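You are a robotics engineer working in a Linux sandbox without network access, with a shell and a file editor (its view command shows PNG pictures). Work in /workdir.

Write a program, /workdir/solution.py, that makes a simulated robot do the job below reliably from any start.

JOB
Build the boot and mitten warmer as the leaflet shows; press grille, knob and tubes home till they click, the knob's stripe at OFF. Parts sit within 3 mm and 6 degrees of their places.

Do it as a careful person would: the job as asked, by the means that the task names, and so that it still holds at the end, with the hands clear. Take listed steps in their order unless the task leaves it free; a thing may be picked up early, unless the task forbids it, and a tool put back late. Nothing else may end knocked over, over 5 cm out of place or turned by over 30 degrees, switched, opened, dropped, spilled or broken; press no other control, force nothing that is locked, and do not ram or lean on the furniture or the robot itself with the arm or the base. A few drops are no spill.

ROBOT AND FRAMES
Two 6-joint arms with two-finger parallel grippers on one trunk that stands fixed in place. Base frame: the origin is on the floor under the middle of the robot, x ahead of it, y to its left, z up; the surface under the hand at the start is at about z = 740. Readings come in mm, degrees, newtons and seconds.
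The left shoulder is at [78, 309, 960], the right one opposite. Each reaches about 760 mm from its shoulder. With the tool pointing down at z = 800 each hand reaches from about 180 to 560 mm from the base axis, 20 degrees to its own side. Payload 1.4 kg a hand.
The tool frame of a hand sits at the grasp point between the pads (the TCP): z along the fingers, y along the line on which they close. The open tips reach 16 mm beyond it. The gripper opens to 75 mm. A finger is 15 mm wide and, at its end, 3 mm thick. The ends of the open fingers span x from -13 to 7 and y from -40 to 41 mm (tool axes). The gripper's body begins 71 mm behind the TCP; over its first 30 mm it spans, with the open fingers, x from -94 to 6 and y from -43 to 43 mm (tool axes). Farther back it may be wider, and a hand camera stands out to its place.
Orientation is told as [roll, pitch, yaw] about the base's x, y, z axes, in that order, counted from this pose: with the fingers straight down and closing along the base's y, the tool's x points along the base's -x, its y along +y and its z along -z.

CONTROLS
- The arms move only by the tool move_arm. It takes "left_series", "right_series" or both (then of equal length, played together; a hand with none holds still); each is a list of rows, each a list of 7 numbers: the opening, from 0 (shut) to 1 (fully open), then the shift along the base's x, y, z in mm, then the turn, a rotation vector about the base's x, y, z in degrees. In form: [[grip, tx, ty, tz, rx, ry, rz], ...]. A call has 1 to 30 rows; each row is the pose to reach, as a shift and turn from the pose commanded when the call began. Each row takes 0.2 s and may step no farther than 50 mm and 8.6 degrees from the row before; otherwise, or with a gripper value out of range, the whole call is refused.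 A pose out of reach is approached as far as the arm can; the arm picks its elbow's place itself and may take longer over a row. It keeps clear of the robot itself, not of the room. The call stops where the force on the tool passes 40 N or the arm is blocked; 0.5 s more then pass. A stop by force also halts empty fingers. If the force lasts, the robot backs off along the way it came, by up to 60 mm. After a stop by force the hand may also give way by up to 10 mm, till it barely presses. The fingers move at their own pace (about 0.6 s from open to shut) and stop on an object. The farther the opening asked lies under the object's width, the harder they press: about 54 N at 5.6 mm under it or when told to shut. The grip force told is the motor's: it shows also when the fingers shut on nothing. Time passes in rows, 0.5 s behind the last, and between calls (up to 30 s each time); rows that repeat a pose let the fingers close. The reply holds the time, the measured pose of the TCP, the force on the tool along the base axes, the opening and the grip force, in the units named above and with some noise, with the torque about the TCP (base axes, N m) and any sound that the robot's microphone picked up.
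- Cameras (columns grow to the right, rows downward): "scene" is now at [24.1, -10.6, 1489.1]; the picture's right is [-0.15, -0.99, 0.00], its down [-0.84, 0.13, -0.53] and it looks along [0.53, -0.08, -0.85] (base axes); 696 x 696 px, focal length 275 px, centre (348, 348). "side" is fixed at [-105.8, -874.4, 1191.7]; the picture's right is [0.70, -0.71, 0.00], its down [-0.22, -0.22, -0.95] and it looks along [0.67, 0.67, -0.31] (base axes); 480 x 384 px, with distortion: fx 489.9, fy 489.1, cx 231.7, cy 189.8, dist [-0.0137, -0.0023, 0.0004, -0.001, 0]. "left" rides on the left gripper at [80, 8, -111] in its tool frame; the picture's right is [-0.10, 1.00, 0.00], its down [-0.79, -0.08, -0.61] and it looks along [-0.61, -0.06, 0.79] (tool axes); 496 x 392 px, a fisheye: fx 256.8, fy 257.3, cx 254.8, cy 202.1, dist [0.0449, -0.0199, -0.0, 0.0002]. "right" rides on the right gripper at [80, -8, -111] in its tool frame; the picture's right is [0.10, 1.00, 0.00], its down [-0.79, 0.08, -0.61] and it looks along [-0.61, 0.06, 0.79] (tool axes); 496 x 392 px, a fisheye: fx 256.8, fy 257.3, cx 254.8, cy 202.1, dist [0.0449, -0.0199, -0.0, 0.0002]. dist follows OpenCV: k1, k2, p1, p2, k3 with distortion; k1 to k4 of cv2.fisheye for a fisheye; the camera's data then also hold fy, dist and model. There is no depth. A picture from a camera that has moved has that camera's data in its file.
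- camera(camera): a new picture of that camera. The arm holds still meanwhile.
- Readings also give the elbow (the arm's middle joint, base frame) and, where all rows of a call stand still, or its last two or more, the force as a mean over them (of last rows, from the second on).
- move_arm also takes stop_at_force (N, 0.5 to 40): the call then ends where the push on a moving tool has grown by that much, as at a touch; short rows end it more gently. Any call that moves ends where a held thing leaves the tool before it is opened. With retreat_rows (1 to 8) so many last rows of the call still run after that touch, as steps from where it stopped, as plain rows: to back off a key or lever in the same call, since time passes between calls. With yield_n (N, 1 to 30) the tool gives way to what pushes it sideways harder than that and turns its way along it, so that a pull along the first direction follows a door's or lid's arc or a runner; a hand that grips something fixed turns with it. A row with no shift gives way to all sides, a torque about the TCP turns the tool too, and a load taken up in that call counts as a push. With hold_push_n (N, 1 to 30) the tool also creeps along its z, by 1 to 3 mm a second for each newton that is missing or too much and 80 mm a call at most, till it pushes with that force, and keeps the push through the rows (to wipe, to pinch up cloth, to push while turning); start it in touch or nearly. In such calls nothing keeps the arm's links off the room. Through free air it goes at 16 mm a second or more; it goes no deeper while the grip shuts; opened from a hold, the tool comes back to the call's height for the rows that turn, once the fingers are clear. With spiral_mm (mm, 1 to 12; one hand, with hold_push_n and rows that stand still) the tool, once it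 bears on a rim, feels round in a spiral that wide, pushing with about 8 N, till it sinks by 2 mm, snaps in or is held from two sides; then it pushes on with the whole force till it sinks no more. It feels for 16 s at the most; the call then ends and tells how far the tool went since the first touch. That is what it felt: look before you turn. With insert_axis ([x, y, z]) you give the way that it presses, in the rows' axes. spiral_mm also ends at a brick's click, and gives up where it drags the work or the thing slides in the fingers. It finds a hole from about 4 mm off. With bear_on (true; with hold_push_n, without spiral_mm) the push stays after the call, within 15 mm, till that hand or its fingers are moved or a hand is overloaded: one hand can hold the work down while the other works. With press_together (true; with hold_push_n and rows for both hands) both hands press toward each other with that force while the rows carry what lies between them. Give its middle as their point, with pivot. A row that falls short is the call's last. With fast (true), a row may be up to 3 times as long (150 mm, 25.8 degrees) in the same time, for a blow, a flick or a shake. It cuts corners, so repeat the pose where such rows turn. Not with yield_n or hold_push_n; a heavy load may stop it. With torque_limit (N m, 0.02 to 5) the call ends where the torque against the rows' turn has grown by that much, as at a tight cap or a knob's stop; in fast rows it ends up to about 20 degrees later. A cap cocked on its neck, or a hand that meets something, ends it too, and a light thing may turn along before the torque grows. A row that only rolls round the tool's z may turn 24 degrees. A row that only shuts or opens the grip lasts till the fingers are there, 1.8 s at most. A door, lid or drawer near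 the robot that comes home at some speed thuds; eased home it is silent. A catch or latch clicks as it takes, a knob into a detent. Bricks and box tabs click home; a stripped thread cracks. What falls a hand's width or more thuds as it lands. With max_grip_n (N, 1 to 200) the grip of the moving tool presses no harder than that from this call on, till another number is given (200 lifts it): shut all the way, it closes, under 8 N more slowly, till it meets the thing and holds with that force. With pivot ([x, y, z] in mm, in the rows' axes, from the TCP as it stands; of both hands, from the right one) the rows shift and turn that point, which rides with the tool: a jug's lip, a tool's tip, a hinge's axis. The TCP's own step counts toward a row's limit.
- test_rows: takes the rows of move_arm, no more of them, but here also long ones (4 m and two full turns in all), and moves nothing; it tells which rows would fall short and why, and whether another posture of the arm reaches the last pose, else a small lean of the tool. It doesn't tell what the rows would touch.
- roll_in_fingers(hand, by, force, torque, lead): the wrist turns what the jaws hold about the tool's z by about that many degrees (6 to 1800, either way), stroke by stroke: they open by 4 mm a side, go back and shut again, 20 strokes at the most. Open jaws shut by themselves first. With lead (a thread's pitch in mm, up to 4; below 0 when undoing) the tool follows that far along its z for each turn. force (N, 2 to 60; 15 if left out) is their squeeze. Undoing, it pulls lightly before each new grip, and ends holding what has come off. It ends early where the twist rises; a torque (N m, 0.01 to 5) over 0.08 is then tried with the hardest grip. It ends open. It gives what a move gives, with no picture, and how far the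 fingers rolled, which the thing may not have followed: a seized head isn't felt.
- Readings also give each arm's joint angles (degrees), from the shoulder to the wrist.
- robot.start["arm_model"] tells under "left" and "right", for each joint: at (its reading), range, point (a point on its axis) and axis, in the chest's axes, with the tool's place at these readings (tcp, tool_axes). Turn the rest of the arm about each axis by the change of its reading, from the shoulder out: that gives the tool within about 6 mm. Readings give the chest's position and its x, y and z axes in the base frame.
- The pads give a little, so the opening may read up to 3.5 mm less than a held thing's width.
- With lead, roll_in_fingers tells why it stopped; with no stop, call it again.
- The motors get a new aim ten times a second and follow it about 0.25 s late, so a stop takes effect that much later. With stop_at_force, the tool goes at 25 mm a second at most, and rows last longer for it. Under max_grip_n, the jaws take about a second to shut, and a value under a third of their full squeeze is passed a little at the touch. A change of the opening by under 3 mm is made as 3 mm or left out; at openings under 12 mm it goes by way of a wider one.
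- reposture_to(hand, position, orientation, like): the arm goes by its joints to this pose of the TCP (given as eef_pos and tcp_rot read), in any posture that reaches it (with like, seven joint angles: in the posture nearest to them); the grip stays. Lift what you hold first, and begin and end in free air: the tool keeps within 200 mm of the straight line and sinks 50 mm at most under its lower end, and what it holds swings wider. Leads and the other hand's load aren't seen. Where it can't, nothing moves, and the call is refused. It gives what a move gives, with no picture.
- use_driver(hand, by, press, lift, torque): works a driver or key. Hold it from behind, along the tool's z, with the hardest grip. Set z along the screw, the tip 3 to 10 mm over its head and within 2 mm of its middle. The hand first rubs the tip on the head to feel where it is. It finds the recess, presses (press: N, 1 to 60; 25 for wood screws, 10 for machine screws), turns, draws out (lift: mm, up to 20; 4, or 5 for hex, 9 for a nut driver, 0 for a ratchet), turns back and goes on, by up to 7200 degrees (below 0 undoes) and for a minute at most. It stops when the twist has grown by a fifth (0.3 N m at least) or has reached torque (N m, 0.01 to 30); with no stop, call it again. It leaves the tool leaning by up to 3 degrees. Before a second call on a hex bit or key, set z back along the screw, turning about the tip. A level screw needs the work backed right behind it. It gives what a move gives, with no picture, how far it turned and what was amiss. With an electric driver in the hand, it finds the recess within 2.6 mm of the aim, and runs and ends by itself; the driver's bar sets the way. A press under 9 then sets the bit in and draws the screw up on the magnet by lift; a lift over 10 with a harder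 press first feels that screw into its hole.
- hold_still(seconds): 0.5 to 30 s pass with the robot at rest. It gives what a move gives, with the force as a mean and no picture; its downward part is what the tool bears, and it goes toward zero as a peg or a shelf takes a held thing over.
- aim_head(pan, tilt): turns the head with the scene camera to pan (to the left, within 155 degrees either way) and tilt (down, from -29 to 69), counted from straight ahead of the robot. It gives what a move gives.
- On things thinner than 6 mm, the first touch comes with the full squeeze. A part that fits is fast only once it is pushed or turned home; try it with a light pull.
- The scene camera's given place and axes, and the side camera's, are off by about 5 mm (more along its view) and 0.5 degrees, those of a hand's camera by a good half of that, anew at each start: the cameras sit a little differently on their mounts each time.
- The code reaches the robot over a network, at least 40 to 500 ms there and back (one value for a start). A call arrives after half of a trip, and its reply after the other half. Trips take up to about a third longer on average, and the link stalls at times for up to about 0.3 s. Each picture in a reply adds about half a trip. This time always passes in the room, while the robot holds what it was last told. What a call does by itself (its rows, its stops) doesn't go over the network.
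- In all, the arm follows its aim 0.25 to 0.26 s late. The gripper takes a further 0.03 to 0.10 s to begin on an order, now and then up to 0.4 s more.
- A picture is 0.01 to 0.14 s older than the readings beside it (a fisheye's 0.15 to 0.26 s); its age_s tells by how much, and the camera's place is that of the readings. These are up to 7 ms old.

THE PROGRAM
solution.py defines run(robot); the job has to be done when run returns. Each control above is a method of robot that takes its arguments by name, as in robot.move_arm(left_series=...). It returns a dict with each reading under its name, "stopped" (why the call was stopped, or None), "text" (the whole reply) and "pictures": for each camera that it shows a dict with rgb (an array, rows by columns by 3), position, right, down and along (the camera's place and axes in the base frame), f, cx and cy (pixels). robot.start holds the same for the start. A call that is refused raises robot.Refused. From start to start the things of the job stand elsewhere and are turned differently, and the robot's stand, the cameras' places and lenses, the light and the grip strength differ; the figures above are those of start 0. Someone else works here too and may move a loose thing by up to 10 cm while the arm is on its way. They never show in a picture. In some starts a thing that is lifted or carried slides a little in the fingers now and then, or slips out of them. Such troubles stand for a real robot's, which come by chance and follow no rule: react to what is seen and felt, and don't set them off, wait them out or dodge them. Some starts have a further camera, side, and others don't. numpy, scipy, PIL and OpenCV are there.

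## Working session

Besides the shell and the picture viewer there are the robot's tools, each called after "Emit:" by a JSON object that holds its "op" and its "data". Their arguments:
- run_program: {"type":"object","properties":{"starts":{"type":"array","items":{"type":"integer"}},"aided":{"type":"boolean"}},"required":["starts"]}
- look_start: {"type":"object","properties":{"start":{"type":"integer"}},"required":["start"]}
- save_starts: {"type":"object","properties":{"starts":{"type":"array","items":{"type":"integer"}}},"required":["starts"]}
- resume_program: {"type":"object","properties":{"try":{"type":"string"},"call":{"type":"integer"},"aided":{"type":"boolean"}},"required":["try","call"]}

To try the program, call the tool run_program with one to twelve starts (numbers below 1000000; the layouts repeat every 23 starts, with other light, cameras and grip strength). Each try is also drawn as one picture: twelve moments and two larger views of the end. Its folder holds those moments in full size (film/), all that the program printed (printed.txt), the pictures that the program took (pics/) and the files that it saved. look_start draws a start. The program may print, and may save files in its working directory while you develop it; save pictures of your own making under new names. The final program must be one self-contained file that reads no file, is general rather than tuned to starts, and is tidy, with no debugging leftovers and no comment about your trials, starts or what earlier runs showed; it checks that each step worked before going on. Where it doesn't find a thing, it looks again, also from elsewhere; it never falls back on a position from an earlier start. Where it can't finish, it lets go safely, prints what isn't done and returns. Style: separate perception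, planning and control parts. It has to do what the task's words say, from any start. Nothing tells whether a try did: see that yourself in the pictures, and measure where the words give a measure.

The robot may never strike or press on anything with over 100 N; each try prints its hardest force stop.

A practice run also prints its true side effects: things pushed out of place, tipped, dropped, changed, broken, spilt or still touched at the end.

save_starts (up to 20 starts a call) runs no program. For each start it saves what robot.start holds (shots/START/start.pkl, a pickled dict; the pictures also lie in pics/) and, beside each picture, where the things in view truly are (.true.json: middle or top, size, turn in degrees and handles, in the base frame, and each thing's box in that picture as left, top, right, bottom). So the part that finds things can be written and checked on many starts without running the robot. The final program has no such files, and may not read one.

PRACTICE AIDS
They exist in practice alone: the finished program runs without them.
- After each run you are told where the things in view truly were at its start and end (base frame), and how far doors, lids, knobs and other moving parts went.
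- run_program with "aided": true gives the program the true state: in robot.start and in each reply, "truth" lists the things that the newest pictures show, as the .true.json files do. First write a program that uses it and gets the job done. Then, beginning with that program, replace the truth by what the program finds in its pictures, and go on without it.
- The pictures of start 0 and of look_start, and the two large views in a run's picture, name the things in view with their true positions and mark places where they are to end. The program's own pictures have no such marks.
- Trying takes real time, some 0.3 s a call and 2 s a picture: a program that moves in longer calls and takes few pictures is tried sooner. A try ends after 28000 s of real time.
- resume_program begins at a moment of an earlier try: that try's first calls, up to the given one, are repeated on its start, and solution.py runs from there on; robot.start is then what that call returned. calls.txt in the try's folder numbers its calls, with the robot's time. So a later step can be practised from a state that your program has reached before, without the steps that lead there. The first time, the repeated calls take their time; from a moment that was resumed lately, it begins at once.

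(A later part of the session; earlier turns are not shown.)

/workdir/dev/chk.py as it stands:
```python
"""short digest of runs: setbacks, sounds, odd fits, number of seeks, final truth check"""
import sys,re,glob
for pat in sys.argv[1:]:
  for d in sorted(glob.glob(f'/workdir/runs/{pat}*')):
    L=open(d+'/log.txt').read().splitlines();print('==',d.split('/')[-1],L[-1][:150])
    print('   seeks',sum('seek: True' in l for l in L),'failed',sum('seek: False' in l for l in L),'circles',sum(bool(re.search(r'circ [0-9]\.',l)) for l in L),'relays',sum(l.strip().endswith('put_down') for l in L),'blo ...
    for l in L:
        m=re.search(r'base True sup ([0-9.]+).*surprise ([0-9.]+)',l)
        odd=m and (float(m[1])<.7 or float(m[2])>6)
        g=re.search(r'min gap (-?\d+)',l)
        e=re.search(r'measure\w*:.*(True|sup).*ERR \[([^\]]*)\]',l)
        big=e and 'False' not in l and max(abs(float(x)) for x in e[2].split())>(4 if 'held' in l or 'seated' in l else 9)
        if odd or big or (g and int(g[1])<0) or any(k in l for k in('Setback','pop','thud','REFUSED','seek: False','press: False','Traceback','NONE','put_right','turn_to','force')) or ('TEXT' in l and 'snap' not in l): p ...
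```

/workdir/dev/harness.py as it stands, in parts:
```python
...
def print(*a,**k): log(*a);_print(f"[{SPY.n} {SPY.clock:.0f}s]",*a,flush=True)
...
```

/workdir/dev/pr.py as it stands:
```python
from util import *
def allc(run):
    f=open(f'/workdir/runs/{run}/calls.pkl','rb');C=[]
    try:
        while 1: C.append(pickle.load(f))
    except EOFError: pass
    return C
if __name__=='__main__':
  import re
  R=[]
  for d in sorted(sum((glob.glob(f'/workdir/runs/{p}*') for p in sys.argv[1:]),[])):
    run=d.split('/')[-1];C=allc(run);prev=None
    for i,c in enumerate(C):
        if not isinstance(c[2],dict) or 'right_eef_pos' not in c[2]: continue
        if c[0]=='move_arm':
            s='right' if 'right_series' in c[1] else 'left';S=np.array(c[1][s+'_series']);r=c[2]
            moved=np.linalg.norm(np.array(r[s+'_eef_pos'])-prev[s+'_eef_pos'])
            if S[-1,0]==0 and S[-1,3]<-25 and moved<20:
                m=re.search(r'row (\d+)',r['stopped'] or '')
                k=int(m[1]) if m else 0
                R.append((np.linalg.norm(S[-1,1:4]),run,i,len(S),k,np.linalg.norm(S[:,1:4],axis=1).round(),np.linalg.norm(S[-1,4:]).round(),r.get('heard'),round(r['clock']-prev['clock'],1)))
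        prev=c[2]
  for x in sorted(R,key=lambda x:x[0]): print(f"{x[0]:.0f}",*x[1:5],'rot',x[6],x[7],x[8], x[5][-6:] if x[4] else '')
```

Emit:
{"op": "run_program", "data": {"starts": [11,20,0,18], "aided": true}}

```text
start 11: the program ran to its end; ended at 1084 s after 518 calls; force stops 0; side effects: none; picture: runs/028_start11/film.png
truly, at the start (base frame, mm): blower base middle [664.0, -9.0, 773.0], turned 107.0 degrees; fan impeller middle [426.0, 179.0, 753.0], turned 24.0 degrees; charcoal cartridge middle [384.0, 83.0, 760.0], turned 28.0 degrees; charcoal cartridge middle [476.0, -115.0, 760.0], turned -79.0 degrees; boot nozzle middle [462.0, -262.0, 774.0], turned -73.0 degrees; mitten nozzle middle [409.0, -325.0, 779.0], turned 85.0 degrees; mitten nozzle middle [436.0, -408.0, 779.0], turned -37.0 degrees; boot nozzle middle [707.0, -360.0, 774.0], turned -130.0 degrees; long air tube middle [654.0, 551.0, 756.0], turned -45.0 degrees; short air tube middle [549.0, 324.0, 756.0], turned 24.0 degrees; short air tube middle [509.0, 198.0, 756.0], turned 7.0 degrees; long air tube middle [571.0, 421.0, 756.0], turned -158.0 degrees; fan grille middle [449.0, 315.0, 750.0], turned 70.0 degrees; timer knob middle [526.0, -402.0, 749.0], turned 161.0 degrees; nozzle rack middle [600.0, -320.0, 749.0], turned -90.0 degrees
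truly, at the end (base frame, mm): blower base middle [664.0, -9.0, 773.0], turned 107.0 degrees; fan impeller middle [725.0, -90.0, 788.0], turned -24.0 degrees; charcoal cartridge middle [686.0, 35.0, 795.0], turned -38.0 degrees; charcoal cartridge middle [703.0, -18.0, 795.0], turned -54.0 degrees; boot nozzle middle [661.0, -127.0, 927.0], turned -130.0 degrees; mitten nozzle middle [617.0, 14.0, 886.0], turned 28.0 degrees; mitten nozzle middle [638.0, -56.0, 886.0], turned -79.0 degrees; boot nozzle middle [595.0, 85.0, 926.0], turned -74.0 degrees; long air tube middle [661.0, -127.0, 843.0], turned -179.0 degrees; short air tube middle [639.0, -56.0, 820.0], turned 88.0 degrees; short air tube middle [617.0, 15.0, 820.0], turned 123.0 degrees; long air tube middle [595.0, 85.0, 843.0], turned 4.0 degrees; fan grille middle [725.0, -90.0, 799.0], turned 170.0 degrees; timer knob middle [665.0, 101.0, 805.0], turned 106.0 degrees
[72 141s] Setback: the grille is not as expected.
[518 1084s] UNDONE [] real 1505s cpu 77s pics 135

start 20: the program ran to its end; ended at 967 s after 419 calls; force stops 0; side effects: none; picture: runs/028_start20/film.png
truly, at the start (base frame, mm): blower base middle [510.0, 100.0, 773.0], turned -90.0 degrees; fan impeller middle [638.0, 263.0, 753.0], turned -79.0 degrees; charcoal cartridge middle [362.0, 144.0, 760.0], turned -23.0 degrees; charcoal cartridge middle [631.0, 20.0, 760.0], turned -127.0 degrees; boot nozzle middle [736.0, -209.0, 774.0], turned -6.0 degrees; mitten nozzle middle [386.0, -355.0, 779.0], turned 118.0 degrees; mitten nozzle middle [418.0, -103.0, 779.0], turned 168.0 degrees; boot nozzle middle [675.0, -277.0, 774.0], turned 175.0 degrees; long air tube middle [446.0, 496.0,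 763.0], turned -80.0 degrees; short air tube middle [491.0, 412.0, 763.0], turned -77.0 degrees; short air tube middle [680.0, 384.0, 756.0], turned 141.0 degrees; long air tube middle [629.0, 465.0, 756.0], turned -13.0 degrees; fan grille middle [384.0, 372.0, 750.0], turned 103.0 degrees; timer knob middle [396.0, -276.0, 749.0], turned 8.0 degrees; nozzle rack middle [550.0, -220.0, 749.0], turned -90.0 degrees; tube board middle [541.0, 465.0, 753.0], turned -74.0 degrees
truly, at the end (base frame, mm): blower base middle [509.0, 163.0, 773.0], turned -90.0 degrees; fan impeller middle [475.0, 258.0, 788.0], turned -12.0 degrees; charcoal cartridge middle [475.0, 183.0, 795.0], turned 171.0 degrees; charcoal cartridge middle [474.0, 127.0, 795.0], turned -52.0 degrees; boot nozzle middle [548.0, 274.0, 927.0], turned -59.0 degrees; mitten nozzle middle [547.0, 126.0, 886.0], turned -150.0 degrees; mitten nozzle middle [547.0, 200.0, 886.0], turned 153.0 degrees; boot nozzle middle [546.0, 52.0, 927.0], turned -117.0 degrees; long air tube middle [547.0, 274.0, 843.0], turned 28.0 degrees; short air tube middle [547.0, 126.0, 820.0], turned 134.0 degrees; short air tube middle [547.0, 200.0, 820.0], turned -115.0 degrees; long air tube middle [546.0, 52.0, 843.0], turned -139.0 degrees; fan grille middle [475.0, 258.0, 799.0], turned 72.0 degrees; timer knob middle [474.0, 58.0, 805.0], turned -88.0 degrees; tube board middle [541.0, 465.0, 753.0], turned -74.0 degrees
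[19 45s] Setback: the impeller is not as expected.
[166 367s] Setback: something is in the fingers' way.
[189 426s] Setback: something is in the fingers' way.
[197 446s] Setback: something is in the fingers' way.
[204 463s] Setback: something is in the fingers' way.
[212 487s] Setback: something is in the fingers' way.
[219 506s] Setback: something is in the fingers' way.
[224 520s] Setback: the arm fell short of its way.
[235 551s] Setback: stopped in row 8 (left hand): the held thing left the tool; the commanded pose is now the measured one.
[419 967s] UNDONE [] real 1318s cpu 104s pics 114

start 0: the program ran to its end; ended at 700 s after 342 calls; force stops 0; side effects: none; picture: runs/028_start0/film.png
truly, at the start (base frame, mm): blower base middle [537.0, -79.0, 773.0], turned -90.0 degrees; fan impeller middle [357.0, -56.0, 753.0], turned -165.0 degrees; charcoal cartridge middle [405.0, -191.0, 760.0], turned -70.0 degrees; charcoal cartridge middle [385.0, -381.0, 760.0], turned -78.0 degrees; boot nozzle middle [626.0, -543.0, 774.0], turned 49.0 degrees; mitten nozzle middle [349.0, -170.0, 779.0], turned 169.0 degrees; mitten nozzle middle [363.0, -309.0, 779.0], turned -132.0 degrees; boot nozzle middle [656.0, -292.0, 774.0], turned 177.0 degrees; long air tube middle [454.0, 302.0, 756.0], turned 141.0 degrees; short air tube middle [499.0, 181.0, 756.0], turned 0.0 degrees; short air tube middle [616.0, 150.0, 762.0], turned -134.0 degrees; long air tube middle [624.0, 281.0, 763.0], turned -64.0 degrees; fan grille middle [373.0, 263.0, 750.0], turned 155.0 degrees; timer knob middle [422.0, -127.0, 749.0], turned 102.0 degrees; tube board middle [552.0, 275.0, 753.0], turned -89.0 degrees; nozzle rack middle [550.0, -370.0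, 749.0], turned -90.0 degrees
truly, at the end (base frame, mm): blower base middle [537.0, -80.0, 773.0], turned -90.0 degrees; fan impeller middle [503.0, 15.0, 788.0], turned 59.0 degrees; charcoal cartridge middle [502.0, -60.0, 795.0], turned -146.0 degrees; charcoal cartridge middle [503.0, -116.0, 795.0], turned 140.0 degrees; boot nozzle middle [575.0, 32.0, 927.0], turned 131.0 degrees; mitten nozzle middle [574.0, -43.0, 886.0], turned 154.0 degrees; mitten nozzle middle [575.0, -117.0, 886.0], turned 144.0 degrees; boot nozzle middle [576.0, -191.0, 927.0], turned 147.0 degrees; long air tube middle [575.0, 32.0, 843.0], turned 8.0 degrees; short air tube middle [575.0, -116.0, 820.0], turned 168.0 degrees; short air tube middle [575.0, -42.0, 820.0], turned 103.0 degrees; long air tube middle [575.0, -190.0, 843.0], turned 174.0 degrees; fan grille middle [503.0, 15.0, 799.0], turned -146.0 degrees; timer knob middle [503.0, -185.0, 805.0], turned -90.0 degrees
[131 249s] Setback: the short tube lies otherwise than planned.
[342 700s] UNDONE [] real 1077s cpu 46s pics 92

start 18: the program ran to its end; ended at 734 s after 344 calls; force stops 0; side effects: none; picture: runs/028_start18/film.png
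truly, at the start (base frame, mm): blower base middle [486.0, 93.0, 773.0], turned 179.0 degrees; fan impeller middle [365.0, 225.0, 753.0], turned 74.0 degrees; charcoal cartridge middle [614.0, -51.0, 760.0], turned 95.0 degrees; charcoal cartridge middle [380.0, -150.0, 760.0], turned -108.0 degrees; boot nozzle middle [443.0, -244.0, 774.0], turned 133.0 degrees; mitten nozzle middle [591.0, -431.0, 779.0], turned 84.0 degrees; mitten nozzle middle [451.0, -383.0, 779.0], turned -165.0 degrees; boot nozzle middle [490.0, -91.0, 774.0], turned -29.0 degrees; long air tube middle [412.0, 521.0, 756.0], turned 84.0 degrees; short air tube middle [496.0, 307.0, 756.0], turned 175.0 degrees; short air tube middle [510.0, 224.0, 756.0], turned -126.0 degrees; long air tube middle [468.0, 449.0, 763.0], turned -79.0 degrees; fan grille middle [331.0, 450.0, 750.0], turned -62.0 degrees; timer knob middle [396.0, -345.0, 749.0], turned 179.0 degrees; nozzle rack middle [550.0, -270.0, 749.0], turned -90.0 degrees; tube board middle [550.0, 370.0, 753.0], turned -90.0 degrees
truly, at the end (base frame, mm): blower base middle [486.0, 93.0, 773.0], turned 179.0 degrees; fan impeller middle [582.0, 126.0, 788.0], turned 103.0 degrees; charcoal cartridge middle [507.0, 127.0, 795.0], turned 64.0 degrees; charcoal cartridge middle [450.0, 128.0, 795.0], turned -140.0 degrees; boot nozzle middle [375.0, 57.0, 927.0], turned 131.0 degrees; mitten nozzle middle [522.0, 55.0, 886.0], turned -166.0 degrees; mitten nozzle middle [448.0, 56.0, 886.0], turned -136.0 degrees; boot nozzle middle [596.0, 54.0, 927.0], turned -61.0 degrees; long air tube middle [374.0, 57.0, 843.0], turned -8.0 degrees; short air tube middle [448.0, 56.0, 820.0], turned 46.0 degrees; short air tube middle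 [522.0, 55.0, 820.0], turned -9.0 degrees; long air tube middle [596.0, 53.0, 843.0], turned 6.0 degrees; fan grille middle [582.0, 126.0, 799.0], turned -70.0 degrees; timer knob middle [382.0, 129.0, 805.0], turned 177.0 degrees
[344 734s] UNDONE [] real 1059s cpu 44s pics 91
```

```bash
cd /workdir; python dev/chk.py 028
```

```text
== 028_start0 [342   700] UNDONE [] real 1077s cpu 46s pics 92
   seeks 13 failed 1 circles 10 relays 2 blocked 0
   [128   242]   measure: short tube True sup 0.93 vis 1.00 moved 16.4mm 6.3d [636.2 148.2 772.7] lean 84 ERR [18.4 -5.6 10.7] tilt est 84 true 81 
   [128   242]   measure: long tube True sup 0.59 vis 0.65 moved 15.0mm 5.2d [640.4 295.6 758.3] lean 98 ERR [14.5 10.8 -4.7] tilt est 82 true 83 
   [131   249] Setback: the short tube lies otherwise than planned.
   [133   253]  measure: short tube True sup 0.96 vis 0.58 moved 9.9mm 8.0d [495.9 178.  744.5] lean 97 ERR [ -5.5  -6.1 -11.5] tilt est 83 true 90 
   [133   253]  measure: long tube True sup 0.85 vis 0.51 moved 10.7mm 0.4d [636.8 285.8 760.5] lean 97 ERR [10.1  2.2 -2.5] tilt est 83 true 83 
   [143   273]   measure_held: sup 0.89 vis 0.40 moved 2.0mm 1.3d at [-25.   -0.6  36.1] ax 42.6 1.2 ERR [ 0.2 -0.8  5.4] tilt est 1 true 0 
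   [152   298]  measure: short tube True sup 0.88 vis 1.00 moved 14.4mm 4.4d [505.  189.1 743.3] lean 94 ERR [  1.7   5.5 -12.7] tilt est 86 true 90 
   [255   521]  measure: long tube True sup 0.82 vis 0.97 moved 3.5mm 3.2d [630.6 285.  753.2] lean 99 ERR [ 2.8  0.2 -9.8] tilt est 81 true 83 
   [310   636]   seek: False 
   [339   692]   measure_seated: boot nozzle True sup 0.71 vis 0.79 moved 1.2mm 0.5d lean 1.4 ERR [-4.6 -3.2 -0.1] tilt est 1 true 0 
   [341   696]  measure_seated: boot nozzle None sup 0.95 vis 0.15 moved 0.3mm 0.0d lean 1.4 ERR [-4.6 -3.2 -0.1] tilt est 1 true 0 
== 028_start11 [518  1084] UNDONE [] real 1505s cpu 77s pics 135
   seeks 13 failed 2 circles 13 relays 11 blocked 0
   [ 72   141] Setback: the grille is not as expected.
   [ 94   186]   look: right base True sup 0.93 vis 0.48 moved 3.2mm 0.3d surprise 8.0 
   [131   266]   look: left base True sup 0.95 vis 0.83 moved 4.3mm 0.2d surprise 12.7 
   [150   307]   seek: False 
   [177   366]   seek: False 
   [189   391]   look: right base True sup 0.88 vis 0.40 moved 2.6mm 0.1d surprise 7.9 
   [300   629]  look: left base True sup 0.97 vis 0.38 moved 5.1mm 0.8d surprise 6.2 
   [446   941]  measure_held: sup 0.79 vis 0.82 moved 2.5mm 1.3d at [-1.5 -0.2  9.7] ax -136.8 0.1 ERR [ 7.2  1.4 -1.4] tilt est 89 true 91 
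   [463   974]  look: right base True sup 0.97 vis 0.45 moved 2.8mm 0.5d surprise 7.4 
   [473   996]   look: right base True sup 0.83 vis 0.31 moved 3.4mm 0.4d surprise 6.2 
   [513  1073]  look: right base True sup 0.91 vis 0.45 moved 5.9mm 0.8d surprise 8.1 
== 028_start18 [344   734] UNDONE [] real 1059s cpu 44s pics 91
   seeks 13 failed 1 circles 9 relays 2 blocked 0
   [ 81   163] put_right 
   [ 97   195]   measure_held: sup 0.90 vis 0.49 moved 1.4mm 0.6d at [ 6.8 -0.3 21.9] ax -24.6 0.2 ERR [ 0.6 -4.7 -3.8] tilt est 0 true 1 
   [122   250]   measure_held: sup 0.91 vis 0.57 moved 1.9mm 0.7d at [ 9.2  0.3 19.9] ax -39.4 -0.1 ERR [ 4.3  1.  -1.6] tilt est 0 true 1 
   [231   493]   seek: False 
== 028_start20 [419   967] UNDONE [] real 1318s cpu 104s pics 114
   seeks 13 failed 0 circles 1 relays 3 blocked 0
   [ 19    45] Setback: the impeller is not as expected.
   [ 22    50]  measure: impeller True sup 0.94 vis 1.00 moved 3.8mm 0.3d [640.2 264.7 753.9] lean 0 ERR [ 1.5 64.3  0.9] tilt est 0 true 0 
   [ 22    50]  measure: short tube True sup 0.83 vis 0.84 moved 5.9mm 0.7d [683.4 386.6 755. ] lean 92 ERR [ 2.7 65.2 -1. ] tilt est 88 true 90 
   [ 25    57]  measure: impeller True sup 0.56 vis 1.00 moved 2.8mm 2.2d [638.6 266.4 752.5] lean 2 ERR [-0.2 66.  -0.5] tilt est 2 true 0 
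   [ 30    66]  measure_held: sup 0.77 vis 0.70 moved 0.9mm 2.0d at [ 5.5  0.4 16.2] ax -36.9 -0.5 ERR [-1.2 64.7 -0.3] tilt est 1 true 1 
   [166   367] Setback: something is in the fingers' way.
   [189   426] Setback: something is in the fingers' way.
   [190   428]  route: left 59 min gap -8 
   [197   446] Setback: something is in the fingers' way.
   [204   463] Setback: something is in the fingers' way.
   [205   465]  route: left 48 min gap -5 
   [212   487] Setback: something is in the fingers' way.
   [219   506] Setback: something is in the fingers' way.
   [224   520] Setback: the arm fell short of its way.
   [233   547]   route: left 111 min gap -1 
   [234   550]   TEXT move_arm stopped in row 8 (left hand): the held thing left the tool; the commanded pose is now the measured one None
   [235   551] Setback: stopped in row 8 (left hand): the held thing left the tool; the commanded pose is now the measured one.
   [310   718]  measure_held: sup 0.84 vis 0.86 moved 1.0mm 0.2d at [ 0.3  0.3 10.4] ax 41.9 0.1 ERR [-4.8 -0.8  1.4] tilt est 84 true 95 
   [350   809]  measure_held: sup 0.85 vis 0.80 moved 1.1mm 0.3d at [ 0.9  0.1 10.3] ax 35.9 0.0 ERR [-1.9 -4.3 -0.6] tilt est 90 true 90 
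```

```bash
cd /workdir; awk -v a=150 -v b=275 '{n=substr($0,2,3)+0; if(n>=a&&n<=b)print}' runs/028_start20/log.txt | cut -c1-200 | grep -v "look:\|weigh\|clear_hands"
```

```text
[150   321]   measure_held: sup 0.99 vis 0.40 moved 0.6mm 0.8d at [-18.8   0.2  24.1] ax 48.9 0.0 ERR [-0.8 -0.1  2.7] tilt est 0 true 0 
[152   326]   steer: aim [ 0. -0.] F 3.0 h -1.0 circ 0 -> [-1.3 -1.6 -8.5] w 30.7 
[153   329]   steer: aim [-1.3 -1.6] F 3.9 h -20.0 circ 0 -> [ -0.4  -0.7 -16.1] w 30.7 
[153   329]   seek: True 
[154   334]   TEXT move_arm None snap
[154   334]   steer: aim [-0.4 -0.7] F 21.0 h -16.1 circ 0 -> [ -0.7  -1.  -17.2] w 30.7 
[154   334]   press_home: press: True 
[156   336]   let_go:  
[157   336]   measure_seated: short tube True sup 0.91 vis 0.59 moved 0.6mm 0.0d lean 0.0 ERR [0.2 0.3 0.5] tilt est 0 true 0 
[157   336] supply ======== short tube (real 498s, 45 pics)
[157   336]  next_move: short tube left cost 21.4 sure False from [683. 387. 755.] lean 31 roll -23 to [360. 200. 756.] lean 24 hold -26 open 40 cpu 6s
[160   351]  measure: short tube True sup 0.88 vis 1.00 moved 3.4mm 0.2d [680.1 386.  754.3] lean 92 ERR [-0.3  2.8 -1.7] tilt est 88 true 90 
[160   351]  measure: long tube True sup 0.94 vis 0.67 moved 1.7mm 0.5d [628.6 466.8 756.1] lean 90 ERR [-1.3  2.3  0.1] tilt est 90 true 90 
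[160   351]  measure: board True sup 1.00 vis 0.41 moved 2.9mm 0.2d [540.5 467.2 752. ] lean 0  
[160   351]  find_foot 
[162   357]   measure: short tube True sup 0.87 vis 0.77 moved 2.2mm 1.7d [680.1 384.  755. ] lean 90 ERR [-0.2  0.7 -1. ] tilt est 90 true 90 
[162   357]   measure: long tube True sup 0.86 vis 0.29 moved 1.5mm 0.1d [629.1 468.2 755.7] lean 90 ERR [-0.8  3.7 -0.3] tilt est 90 true 90 
[162   357]   measure: board None  [540.5 467.2 752. ] lean 0  
[162   357]  find_foot: odds 16.2 axis [-0.6 -0.8  0. ] 
[162   357]  next_move: short tube left cost 11.9 sure True from [680. 384. 755.] lean 31 roll -8 to (-37.0, 38.0) lean 60 hold 35 open 44 
[165   364]  measure: short tube True sup 0.94 vis 1.00 moved 3.1mm 2.0d [682.5 385.1 756.7] lean 89 ERR [2.1 1.9 0.7] tilt est 89 true 90 
[166   367] Setback: something is in the fingers' way.
[167   368] supply ======== short tube (real 532s, 48 pics)
[167   368]  next_move: short tube left cost 15.2 sure True from [682. 385. 757.] lean 32 roll -15 to (-37.0, 38.0) lean 60 hold 35 open 44 cpu 5s
[169   375]  measure: short tube True sup 0.94 vis 1.00 moved 4.0mm 5.2d [678.9 386.6 755.9] lean 88 ERR [-0.5  2.4 -0.1] tilt est 88 true 90 
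[169   375]  measure: long tube True sup 0.94 vis 0.69 moved 0.8mm 0.5d [629.  467.4 755.6] lean 89 ERR [-0.9  2.9 -0.4] tilt est 89 true 90 
[169   375]  measure: board True sup 0.98 vis 0.39 moved 0.4mm 0.0d [540.6 467.5 752. ] lean 0  
[169   375]  next_move: short tube left cost 22.2 sure False from [679. 387. 756.] lean 31 roll -23 to [360.   0. 756.] lean 24 hold 26 open 40 cpu 10s
[169   375]  route: left 26 min gap 2 
[172   390]  measure: short tube True sup 0.89 vis 1.00 moved 2.8mm 14.7d [676.4 385.4 756.3] lean 88 ERR [-2.9  1.2  0.3] tilt est 88 true 90 
[174   395]  grip: width 30.7 at [-22.7  -0.   23.2] ax 66.2 -0.0 
[176   397]  measure_held: sup 0.93 vis 0.77 moved 1.0mm 0.8d at [-23.6  -0.5  23.1] ax 66.5 0.7 ERR [-2.5  0.9  0.3] tilt est 88 true 89 
[176   397]  put_down 
[176   397]   route: left 144 min gap 18 
[178   403]   measure_held: sup 0.89 vis 0.79 moved 0.9mm 0.6d at [-23.4  -0.1  23.8] ax 66.3 0.6 ERR [-0.  -0.5  1.2] tilt est 90 true 91 
[183   412]   let_go:  
[183   412] supply ======== short tube (real 595s, 52 pics)
[183   412]  next_move: short tube left cost 4.3 sure True from [360.  -0. 756.] lean 48 roll 0 to (-37.0, 38.0) lean 42 hold 24 open 44 
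[185   417]  measure: short tube True sup 0.97 vis 1.00 moved 8.9mm 1.3d [362.2   7.4 751.5] lean 89 ERR [ 2.2 -2.3 -4.5] tilt est 89 true 90 
[185   417]  measure: mitten nozzle True sup 1.00 vis 0.40 moved 0.8mm 0.1d [ 417.5 -103.9  779.2] lean 0 ERR [ 2.2 -1.3  0.2] tilt est 0 true 0 
[185   417]  next_move: short tube left cost 8.2 sure True from [362.   7. 751.] lean 47 roll 0 to (-37.0, 38.0) lean 42 hold 35 open 44 
[188   424]  measure: short tube True sup 0.96 vis 1.00 moved 7.0mm 0.2d [357.9   8.2 757. ] lean 90 ERR [-2.1 -1.6  1. ] tilt est 90 true 90 
[189   426] Setback: something is in the fingers' way.
[190   428] supply ======== short tube (real 610s, 54 pics)
[190   428]  next_move: short tube left cost 5.7 sure True from [358.   8. 757.] lean 54 roll 0 to (-37.0, 38.0) lean 36 hold 0 open 44 
[190   428]  route: left 59 min gap -8 
[193   434]  measure: short tube True sup 0.96 vis 1.00 moved 2.9mm 0.2d [360.4   9.  755.9] lean 90 ERR [ 0.3 -0.5 -0.1] tilt est 90 true 90 
[193   434]  measure: mitten nozzle True sup 0.97 vis 0.60 moved 0.2mm 0.1d [ 417.5 -104.   779.4] lean 0 ERR [ 2.1 -1.2  0.4] tilt est 0 true 0 
[193   434]  next_move: short tube left cost 5.9 sure True from [360.   9. 756.] lean 54 roll 0 to (-37.0, 38.0) lean 36 hold 0 open 44 
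[196   442]  measure: short tube True sup 0.97 vis 1.00 moved 2.6mm 0.3d [358.4   8.  757.2] lean 89 ERR [-1.7 -1.5  1.2] tilt est 89 true 90 
[197   446] Setback: something is in the fingers' way.
[198   447] supply ======== short tube (real 629s, 56 pics)
[198   447]  next_move: short tube left cost 8.1 sure True from [358.   8. 757.] lean 35 roll 0 to (-37.0, 38.0) lean 54 hold 35 open 44 
[200   451]  measure: short tube True sup 0.97 vis 1.00 moved 2.4mm 0.4d [360.1   9.1 756. ] lean 89 ERR [ 0.1 -0.3 -0. ] tilt est 89 true 90 
[200   451]  measure: mitten nozzle True sup 0.98 vis 0.69 moved 1.5mm 0.4d [ 416.8 -103.1  780.3] lean 0 ERR [ 1.4 -0.2  1.3] tilt est 0 true 0 
[200   451]  next_move: short tube left cost 8.6 sure True from [360.   9. 756.] lean 35 roll 0 to (-37.0, 38.0) lean 54 hold 35 open 44 
[200   451]  route: left 48 min gap 3 
[203   460]  measure: short tube True sup 0.94 vis 1.00 moved 2.2mm 0.8d [358.5   8.5 757.4] lean 89 ERR [-1.5 -0.9  1.4] tilt est 89 true 90 
[204   463] Setback: something is in the fingers' way.
[205   465] supply ======== short tube (real 647s, 58 pics)
[205   465]  next_move: short tube left cost 10.3 sure True from [358.   9. 757.] lean 53 roll 0 to (-37.0, 38.0) lean 36 hold 0 open 44 cpu 3s
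[205   465]  route: left 48 min gap -5 
[208   474]  measure: short tube True sup 0.96 vis 1.00 moved 2.9mm 3.7d [360.7   8.9 755.5] lean 89 ERR [ 0.7 -0.5 -0.5] tilt est 89 true 90 
[208   474]  measure: mitten nozzle True sup 1.00 vis 0.58 moved 1.3mm 0.7d [ 416.5 -102.6  781.4] lean 0 ERR [1.1 0.4 2.4] tilt est 0 true 0 
[208   474]  next_move: short tube left cost 10.5 sure True from [361.   9. 756.] lean 53 roll 0 to (-37.0, 38.0) lean 36 hold 0 open 44 
[211   484]  measure: short tube True sup 0.96 vis 1.00 moved 2.4mm 7.6d [358.8   8.7 757.1] lean 89 ERR [-1.2 -0.7  1.1] tilt est 89 true 90 
[212   487] Setback: something is in the fingers' way.
[213   489] supply ======== short tube (real 673s, 60 pics)
[213   489]  next_move: short tube left cost 10.3 sure True from [359.   9. 757.] lean 1 roll 0 to [360. 100. 756.] lean 0 hold 0 open 44 cpu 3s
[215   495]  measure: short tube True sup 0.93 vis 1.00 moved 2.1mm 3.5d [360.7   8.8 756.4] lean 89 ERR [ 0.7 -0.5  0.4] tilt est 89 true 90 
[215   495]  measure: mitten nozzle True sup 0.91 vis 1.00 moved 2.9mm 0.7d [ 418.  -104.   779.4] lean 0 ERR [ 2.6 -1.   0.4] tilt est 0 true 0 
[215   495]  next_move: short tube left cost 10.5 sure True from [361.   9. 756.] lean 5 roll 0 to [360. 100. 756.] lean 6 hold 0 open 44 cpu 3s
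[218   503]  measure: short tube True sup 0.91 vis 1.00 moved 0.6mm 4.1d [361.1   8.9 755.9] lean 88 ERR [ 1.  -0.6 -0.1] tilt est 88 true 90 
[219   506] Setback: something is in the fingers' way.
[220   508] supply ======== short tube (real 695s, 62 pics)
[220   508]  next_move: short tube left cost 12.4 sure True from [361.   9. 756.] lean 2 roll 0 to [360. 100. 756.] lean 0 hold 35 open 44 cpu 4s
[222   514]  measure: short tube True sup 0.93 vis 1.00 moved 1.2mm 8.0d [361.3   9.  754.7] lean 88 ERR [ 1.  -0.3 -1.3] tilt est 88 true 90 
[222   514]  measure: mitten nozzle True sup 0.97 vis 1.00 moved 0.9mm 4.0d [ 417.6 -104.1  780.2] lean 1 ERR [ 1.9 -1.1  1.2] tilt est 1 true 0 
[222   514]  next_move: short tube left cost 12.6 sure True from [361.   9. 755.] lean 2 roll 0 to [360. 100. 756.] lean 0 hold 35 open 44 cpu 4s
[224   520] Setback: the arm fell short of its way.
[224   520] supply ======== short tube (real 713s, 63 pics)
[224   520]  next_move: short tube left cost 13.5 sure True from [361.   9. 755.] lean 34 roll 0 to (-37.0, 38.0) lean 54 hold 35 open 44 
[226   524]  measure: short tube True sup 0.97 vis 1.00 moved 2.3mm 2.9d [361.8   7.7 753. ] lean 89 ERR [ 1.6 -1.6 -3. ] tilt est 89 true 90 
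[226   524]  measure: mitten nozzle True sup 0.93 vis 0.34 moved 1.1mm 1.3d [ 417.5 -104.3  779.1] lean 1 ERR [ 1.8 -1.3  0.1] tilt est 1 true 0 
[226   524]  next_move: short tube left cost 15.2 sure True from [362.   8. 753.] lean 35 roll 0 to (-37.0, 38.0) lean 54 hold 35 open 44 cpu 8s
[229   540]  measure: short tube True sup 0.95 vis 1.00 moved 5.2mm 10.8d [358.9   8.4 757.2] lean 89 ERR [-1.4 -0.8  1.2] tilt est 89 true 90 
[231   545]  grip: width 30.7 at [-26.7  -0.   29.3] ax 54.0 0.0 
[233   547]  measure_held: sup 0.86 vis 0.69 moved 1.0mm 1.0d at [-27.4  -0.4  29.8] ax 54.8 0.6 ERR [-0.7 -1.1  1.9] tilt est 90 true 90 
[233   547]  fit 
[233   547]   route: left 111 min gap -1 
[234   550]   TEXT move_arm stopped in row 8 (left hand): the held thing left the tool; the commanded pose is now the measured one None
[235   551] Setback: stopped in row 8 (left hand): the held thing left the tool; the commanded pose is now the measured one.
[236   552] supply ======== short tube (real 753s, 66 pics)
[236   552]  survey 
[236   552]   route: left 105 min gap 24 
[238   556]   find: short tube [379.9  70.7 757.9] lean 91 ERR [ 0.1 -1.1  1.9] tilt est 89 true 90 
[238   556]  survey: lost: [] 
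[238   556]  next_move: short tube left cost 10.6 sure True from [380.  71. 758.] lean 11 roll 0 to [360. 280. 756.] lean 12 hold 0 open 44 
[240   562]  measure: short tube True sup 0.99 vis 1.00 moved 1.7mm 1.0d [380.1  70.6 756.2] lean 92 ERR [ 0.3 -1.2  0.2] tilt est 88 true 90 
[240   562]  find_foot 
[242   569]   measure: short tube True sup 0.97 vis 1.00 moved 1.8mm 1.8d [380.1  69.8 754.6] lean 90 ERR [ 0.3 -2.  -1.4] tilt est 90 true 90 
[242   569]  find_foot: odds 14.8 axis [-1.  -0.2 -0. ] 
[242   569]  next_move: short tube left cost 6.5 sure True from [380.  70. 755.] lean 48 roll 0 to (-37.0, 38.0) lean 42 hold 0 open 44 
[245   576]  measure: short tube True sup 0.92 vis 1.00 moved 3.2mm 0.6d [378.5  70.1 757.4] lean 90 ERR [-1.3 -1.7  1.4] tilt est 90 true 90 
[247   581]  grip: width 30.4 at [-0.3  0.   8.5] ax 42.0 -0.0 
[249   583]  measure_held: sup 0.92 vis 0.76 moved 1.2mm 0.6d at [0.6 0.2 7.7] ax 42.6 0.1 ERR [-2.1 -2.2  1.4] tilt est 90 true 90 
[249   583]  fit 
[249   583]   route: left 142 min gap 12 
[252   591]   measure_held: sup 0.92 vis 0.65 moved 0.7mm 1.0d at [0.4 0.  8.6] ax 43.1 0.2 ERR [-0.2  1.1  1. ] tilt est 1 true 1 
[254   596]   steer: aim [0. 0.] F 3.0 h -1.0 circ 0 -> [  0.3   2.5 -10.5] w 30.4 
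[255   599]   steer: aim [0.3 2.5] F 3.9 h -20.0 circ 0 -> [  1.3  -0.1 -16.4] w 30.4 
[255   599]   seek: True 
[256   603]   TEXT move_arm None snap
[256   603]   steer: aim [ 1.3 -0.1] F 21.0 h -16.4 circ 0 -> [  0.2  -0.4 -18.2] w 30.4 
[256   603]   press_home: press: True 
[258   606]   let_go:  
[259   606]   measure_seated: short tube True sup 0.99 vis 0.67 moved 0.9mm 0.2d lean 0.2 ERR [-0.1 -0.1  0.9] tilt est 0 true 0 
[259   606] supply ======== mitten nozzle (real 839s, 73 pics)
[259   606]  next_move: mitten nozzle left cost 3.0 sure True from [ 418. -104.  779.] lean 26 roll -0 to (-37.0, 38.0) lean 25 hold -11 open 46 
[259   606]  route: left 144 min gap 21 
[262   616]  measure: mitten nozzle True sup 0.95 vis 1.00 moved 2.2mm 2.1d [ 417.3 -102.6  780.5] lean 1 ERR [ 0.6 -0.2  1.5] tilt est 1 true 0 
[262   616]  measure: rack True sup 0.90 vis 0.75 moved 3.2mm 0.2d [ 550.2 -223.7  758. ] lean 0  
[262   616]  next_move: mitten nozzle left cost 3.0 sure True from [ 417. -103.  780.] lean 26 roll 0 to (-37.0, 38.0) lean 25 hold -11 open 46 
[265   622]  measure: mitten nozzle True sup 0.87 vis 1.00 moved 1.4mm 1.1d [ 417.1 -102.7  779. ] lean 2 ERR [ 0.5 -0.2  0. ] tilt est 2 true 0 
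[268   629]  grip: width 33.5 at [-3.8  0.  -1.7] ax -25.0 -0.0 
[270   631]  measure_held: sup 0.84 vis 0.47 moved 1.1mm 0.1d at [-4.9 -0.  -1.6] ax -25.0 -0.0 ERR [ 1.6 -0.7 -0.4] tilt est 1 true 1 
[270   631]  fit 
[273   636]   measure_held: sup 0.85 vis 0.47 moved 0.5mm 0.6d at [-4.3  0.  -1.5] ax -25.6 -0.1 ERR [ 0.1  0.6 -0.7] tilt est 1 true 2 
[273   636]   measure_seated: short tube True sup 0.93 vis 0.37 moved 0.4mm 0.2d lean 0.2 ERR [-0.   0.4  0. ] tilt est 0 true 0 
[275   642]   steer: aim [0. 0.] F 0.0 h -4.5 circ 0 -> [ 0.1 -0.8 -6.2] w 33.5 
```

```bash
cd /workdir/dev; python -c "
from pr import *
C=allc('028_start20')
for i in list(range(163,168))+list(range(186,191))+[197,204,212,219,223,224,225,234]:
    c=C[i];r=c[2]
    if c[0]=='camera': continue
    S=np.array(c[1].get('left_series',[[0]]))
    print(i,c[0],len(S),r['left_eef_pos'],r['left_tcp_rot'],r['left_joint angles'],r['left_force'],r['left_width'], np.round(S[-1],1), [l for l in r['text'].splitlines() if ':' not in l[:22] or 'stop' in l][1:])
" | cut -c1-420
```

```text
163 move_arm 16 [653.7, 352.8, 790.0] [-6.3, -27.3, 53.0] [-3.5, 76.3, 0.0, 26.9, 53.5, 106.0, 44.6] [-10.9, -0.1, 1.3] 49.9 [  0.7 -35.1 -19.1 -19.9  -6.7  35.1  86.5] []
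164 move_arm 6 [654.3, 355.6, 788.8] [-6.1, -27.4, 53.5] [-3.7, 77.8, 0.0, 24.1, 55.0, 106.3, 44.9] [-10.5, -0.4, 0.8] 49.9 [ 0.7 -0.2  0.1 -0.1  0.   0.   0.1] []
166 move_arm 13 [661.2, 356.7, 776.7] [-7.1, -27.7, 53.9] [-3.9, 83.1, 0.0, 16.4, 56.6, 105.9, 44.9] [-4.5, -0.8, 6.2] 49.9 [  0.7  -7.   -1.3 -40.5  -1.    3.1   0.2] []
167 move_arm 2 [674.5, 359.7, 818.0] [-11.0, -30.6, 56.0] [-4.1, 80.2, 0.0, 14.2, 57.0, 106.0, 44.8] [-1.8, -1.0, 4.2] 49.9 [ 0.7 16.4  4.2 44.3  0.8 -4.8 -0.1] []
186 move_arm 19 [328.6, 14.9, 785.8] [3.0, -45.2, -1.4] [58.1, 28.7, 0.0, 124.3, 0.9, 128.4, 48.8] [-2.4, 4.8, 1.0] 52.7 [  0.7   8.8 -16.6 -89.2 -55.9 -19.7  82.7] []
187 move_arm 6 [326.9, 13.6, 783.5] [3.1, -45.1, -1.4] [58.4, 29.1, 0.0, 124.2, 0.9, 128.5, 49.1] [0.1, 1.4, 0.4] 52.7 [ 0.7  0.7  0.4 -0.  -0.1 -0.   0.2] []
189 move_arm 13 [323.8, 14.9, 780.4] [2.7, -45.2, -1.4] [58.7, 29.2, 0.0, 125.4, -0.5, 128.5, 49.3] [0.6, -1.4, 0.2] 52.7 [  0.7  -5.7   0.4 -25.3   0.    0.   -0.1] ["left joints allow a turn about the tool's z of: [130.0, -70.0]"]
190 move_arm 4 [326.6, 16.9, 831.0] [2.7, -45.4, -1.2] [58.2, 20.7, 0.0, 122.9, 10.0, 128.5, 48.8] [2.2, -6.1, -2.9] 52.7 [ 0.7  2.8  0.3 54.3 -0.4 -0.2 -0.2] []
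197 move_arm 13 [357.2, 17.1, 773.4] [3.7, -50.7, -2.1] [55.9, 33.2, 0.0, 125.3, -11.1, 131.4, 43.0] [0.1, -0.4, 0.6] 52.7 [  0.7  -5.    1.2 -33.6   0.4   0.5  -0. ] []
204 move_arm 13 [322.2, 19.0, 777.8] [2.6, -32.0, -0.8] [53.7, 30.3, 0.0, 117.7, 13.5, 116.8, 49.2] [-1.5, 0.3, 1.1] 52.7 [  0.7  -5.1   2.3 -33.9   0.5   1.   -0.1] []
212 move_arm 13 [356.6, 19.4, 771.8] [4.5, -50.3, -2.7] [55.7, 33.3, 0.0, 125.3, -10.8, 131.2, 42.7] [-0.8, -0.5, 0.6] 52.7 [  0.7  -4.9   2.8 -33.7   0.6  -0.2   0.2] []
219 move_arm 13 [361.6, 16.5, 782.0] [1.1, -0.4, 0.8] [39.7, 49.5, 0.0, 79.8, 51.1, 91.1, 40.5] [1.2, -0.6, -1.2] 52.7 [  0.7  -2.2   1.5 -36.5   0.2   1.9  -0.1] []
223 move_arm 6 [331.2, 13.6, 822.8] [0.6, 5.3, 1.9] [40.9, 44.9, 0.0, 79.5, 59.9, 86.9, 42.7] [3.9, -2.1, 1.2] 52.7 [  0.7 -23.1   5.4 -88.9  -0.8  -2.2 -38.3] []
224 reposture_to 1 [331.9, 13.3, 824.0] [0.6, 5.3, 1.9] [40.9, 45.0, 0.0, 79.1, 60.2, 86.8, 42.6] [-0.6, 0.7, 1.0] 52.7 [0] []
225 move_arm 14 [318.0, 39.4, 868.8] [21.8, 6.2, -98.5] [58.8, 23.4, 0.0, 106.7, 40.1, 110.4, -42.6] [2.1, -2.1, -0.5] 74.7 [   1.   -13.    26.1   47.8   16.9  -17.9 -101.5] []
234 move_arm 30 [340.4, 71.9, 794.3] [3.3, -24.9, 12.3] [44.0, 27.2, 0.0, 115.6, 25.6, 112.5, 54.7] [-1.3, -0.7, 0.1] 0.0 [  0.  125.5  40.9 178.3 -58.   66.3  67.8] ['stopped in row 8 (left hand): the held thing left the tool; the commanded pose is now the measured one']
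```

```bash
cd /workdir; cat src/b_robot.py
```

```text
# ======================================================================================
# Model of the robot
# ======================================================================================

MIRROR = {"left": -1.0, "right": 1.0}
OTHER = {"left": "right", "right": "left"}
JOINT_LOW = np.array([-100, -60, 20, -88, 2, -118]) * DEG
JOINT_HIGH = np.array([110, 118, 175, 88, 178, 118]) * DEG
STIFFNESS = np.array([80, 80, 80, 10, 10, 10]) * 1000.0      # N mm per radian
FLEX = np.array([6, 7, 6, 5, 4, 4]) / 100       # of the links, as a share of the motors' give
SHOULDER_OFFSET, UPPER_ARM, WRIST_LINK = 20.0, 264.0, 74.0
FOREARM = np.array([-60.0, 0.0, 245.0])
WRIST_TO_TOOL = np.array([44.0, 0.0, 166.3])
LINK_MASSES = ((1.3, (0, 0, 132)), (1.0, (-30, 0, 122)), (0.45, (0, 0, 37)), (0.37, (0, 0, 0)),
               (0.73, (15, 0, 82)))                          # kg, and where it is centred
FULL_OPENING = 75.0
POINTING_DOWN = turn(1, np.pi)
PINCH = np.array([0.0, 0.0, 8.0])           # the spot of the pads that is set on a part
TRUNK = [Solid(shift(0, 0, 1200), (60, 330)), Solid(shift(50, 0, 875), (120, 425, 22))]


def shoulder(side):
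    return np.array([60.0, -300.0 * MIRROR[side], 960.0])


def link_frames(side, q):
    """The frames of the six joints and of the tool, for joint angles (..., 6)."""
    s = MIRROR[side]
    frames = [shift(shoulder(side)) @ turn(2, s * q[..., 0])]
    for j, link in ((1, [SHOULDER_OFFSET, 0, 0]), (2, [0, 0, UPPER_ARM]), (3, FOREARM)):
        frames.append(frames[-1] @ shift(link) @ turn(1, q[..., j]))
    frames.append(frames[-1] @ shift(0, 0, WRIST_LINK) @ turn(0, s * (q[..., 4] - np.pi / 2)))
    frames.append(frames[-1] @ turn(2, s * q[..., 5]))
    frames.append(frames[-1] @ shift(WRIST_TO_TOOL))
    return frames


def forward(side, q):
    return link_frames(side, q)[-1]


def solve_joints(side, T):
    """Joint angles for tool poses; out of reach, the elbow's lies under its limit."""
    s = MIRROR[side]
    wrist = origin(T) - T[..., :3, :3] @ WRIST_TO_TOOL - shoulder(side)
    azimuth = np.arctan2(wrist[..., 1], wrist[..., 0])
    M = turn(2, -azimuth) @ T
    pitch = np.arctan2(M[..., 0, 2], M[..., 2, 2]) % (2 * np.pi)
    u = np.hypot(wrist[..., 0], wrist[..., 1]) - SHOULDER_OFFSET - WRIST_LINK * np.sin(pitch)
    v = wrist[..., 2] - WRIST_LINK * np.cos(pitch)
    fore = np.linalg.norm(FOREARM)
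    cosine = (u * u + v * v - UPPER_ARM ** 2 - fore ** 2) / (2 * UPPER_ARM * fore)
    bend = np.arccos(np.clip(cosine, -1, 1))
    lift = np.arctan2(u, v) - np.arctan2(fore * np.sin(bend), UPPER_ARM + fore * np.cos(bend))
    elbow = bend + np.arctan2(-FOREARM[0], FOREARM[2])
    return np.stack([s * azimuth, lift, elbow, pitch - lift - elbow,
                     np.pi / 2 + s * np.arcsin(np.clip(-M[..., 1, 2], -1, 1)),
                     s * np.arctan2(M[..., 1, 0], M[..., 1, 1])], -1)


def joint_margin(q):
    """How many degrees the joints are from their limits; a nearly straight elbow counts less."""
    room = np.minimum(q - JOINT_LOW, JOINT_HIGH - q) / DEG
    room[..., 2] = np.minimum(room[..., 2], ((q[..., 2] - JOINT_LOW[2]) / DEG - 2) / 2)
    return room.min(-1)


def joint_axes(side, frames):
    s = MIRROR[side]
    return [sign * frames[j][..., :3, axis]
            for j, (axis, sign) in enumerate(((2, s), (1, 1), (1, 1), (1, 1), (0, s), (2, s)))]


def joint_torques(side, q, force, point):
    """The joint torques (N mm) with which the hand exerts a force at a point."""
    frames = link_frames(side, q)
    return np.array([axis @ np.cross(point - origin(frames[j]), force)
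                     for j, axis in enumerate(joint_axes(side, frames))])


def gravity_torques(side, q):
    """Roughly the torques (N m) that the arm's own weight puts on its joints."""
    frames = link_frames(side, q)
    axes = joint_axes(side, frames)
    torques, weight, moment = np.zeros(q.shape), 0, 0
    for j, (mass, centre) in reversed(list(enumerate(LINK_MASSES, 1))):
        weight += 9.81 * mass
        moment = moment + 9.81 * mass * apply(frames[j], [centre])[..., 0, :]
        lever = (moment - weight * origin(frames[j])) / 1000
        torques[..., j] = axes[j][..., 1] * lever[..., 0] - axes[j][..., 0] * lever[..., 1]
    return torques


def tool_pose(heading, tilt):
    """The tool at the origin, its fingers leaning from straight down towards a heading."""
    return turn(2, heading) @ turn(1, -np.asarray(tilt, float)) @ POINTING_DOWN


def finger_thickness(z):
    return np.interp(z, [-50, 16], [25, 3])


def finger_balls():
    """Balls (x, y, z, radius) that fill a finger, y counted outwards from its pad."""
    balls = []
    for z in (14.5, 11, 6, 0, -7, -15, -24, -35, -48, -61):
        r = min(finger_thickness(z) / 2, 12)
        back = np.interp(z, [-58, -36, 8, 16], [-94, -50, -14, -7])
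        count = int(np.ceil((7 - back - 2 * r) / max(1.6 * r, 5))) + 1
        balls += [(x, r, z, r) for x in np.linspace(back + r, 7 - r, count)]
    return np.array(balls)


FINGER_BALLS = finger_balls()


def nominal_camera(side):
    """The hand camera's pose in the tool frame as designed."""
    s = -MIRROR[side]
    axes = np.array([[-0.0973 * s, 0.9953, 0], [-0.787, -0.0766 * s, -0.612],
                     [-0.6095, -0.0595 * s, 0.7905]]).T
    T = shift(80, 8 * s, -111.5)
    T[:3, :3] = Rotation.from_matrix(axes).as_matrix()
    return T


def hand_balls(side, opening):
    """Centres, in the tool frame, and radii of balls that fill the hand and its camera.

    With several openings, there is a set of centres for each.
    """
    fingers = np.r_[FINGER_BALLS, FINGER_BALLS * [1, -1, 1, 1]]
    body = [(x, y, -80, 13) for x in (-83, -57, -31, -5) for y in (-32, -11, 11, 32)]
    body += [(-44, 0, z, 32) for z in (-105, -130, -155)] + [(-84, 0, -100, 20)]
    body += [(x, -8 * MIRROR[side], -119, 9) for x in (-4, 12, 28, 44, 60)]
    camera = apply(nominal_camera(side), np.stack(grid([-6, 6], [-6, 6], [-14, -2]), -1))
    balls = np.r_[fingers, body, np.c_[camera, np.full(8, 7.5)]]
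    apart = np.zeros((len(balls), 3))
    apart[:len(fingers), 1] = np.sign(fingers[:, 1]) / 2
    return balls[:, :3] + np.multiply.outer(opening, apart), balls[:, 3]


LINK_BALLS = (
    (1, [(0, 0, z, 42) for z in (90, 150, 210)] + [(0, 0, 264, 58)]),
    (2, [(-55, 0, z, 40) for z in (10, 60, 110, 160, 205)] + [(-60, 0, 245, 45)]),
    (3, [(-62, 0, 74, 40), (-35, 0, 55, 38), (0, 0, 35, 38), (0, 0, 74, 42)]),
)


def link_balls(side, q):
    """Centres and radii of balls that fill the arm between shoulder and hand."""
    frames = link_frames(side, q)
    centres = [apply(frames[j], np.array(balls)[:, :3]) for j, balls in LINK_BALLS]
    radii = np.array([ball[3] for _, balls in LINK_BALLS for ball in balls], float)
    return np.concatenate(centres, -2), radii
```

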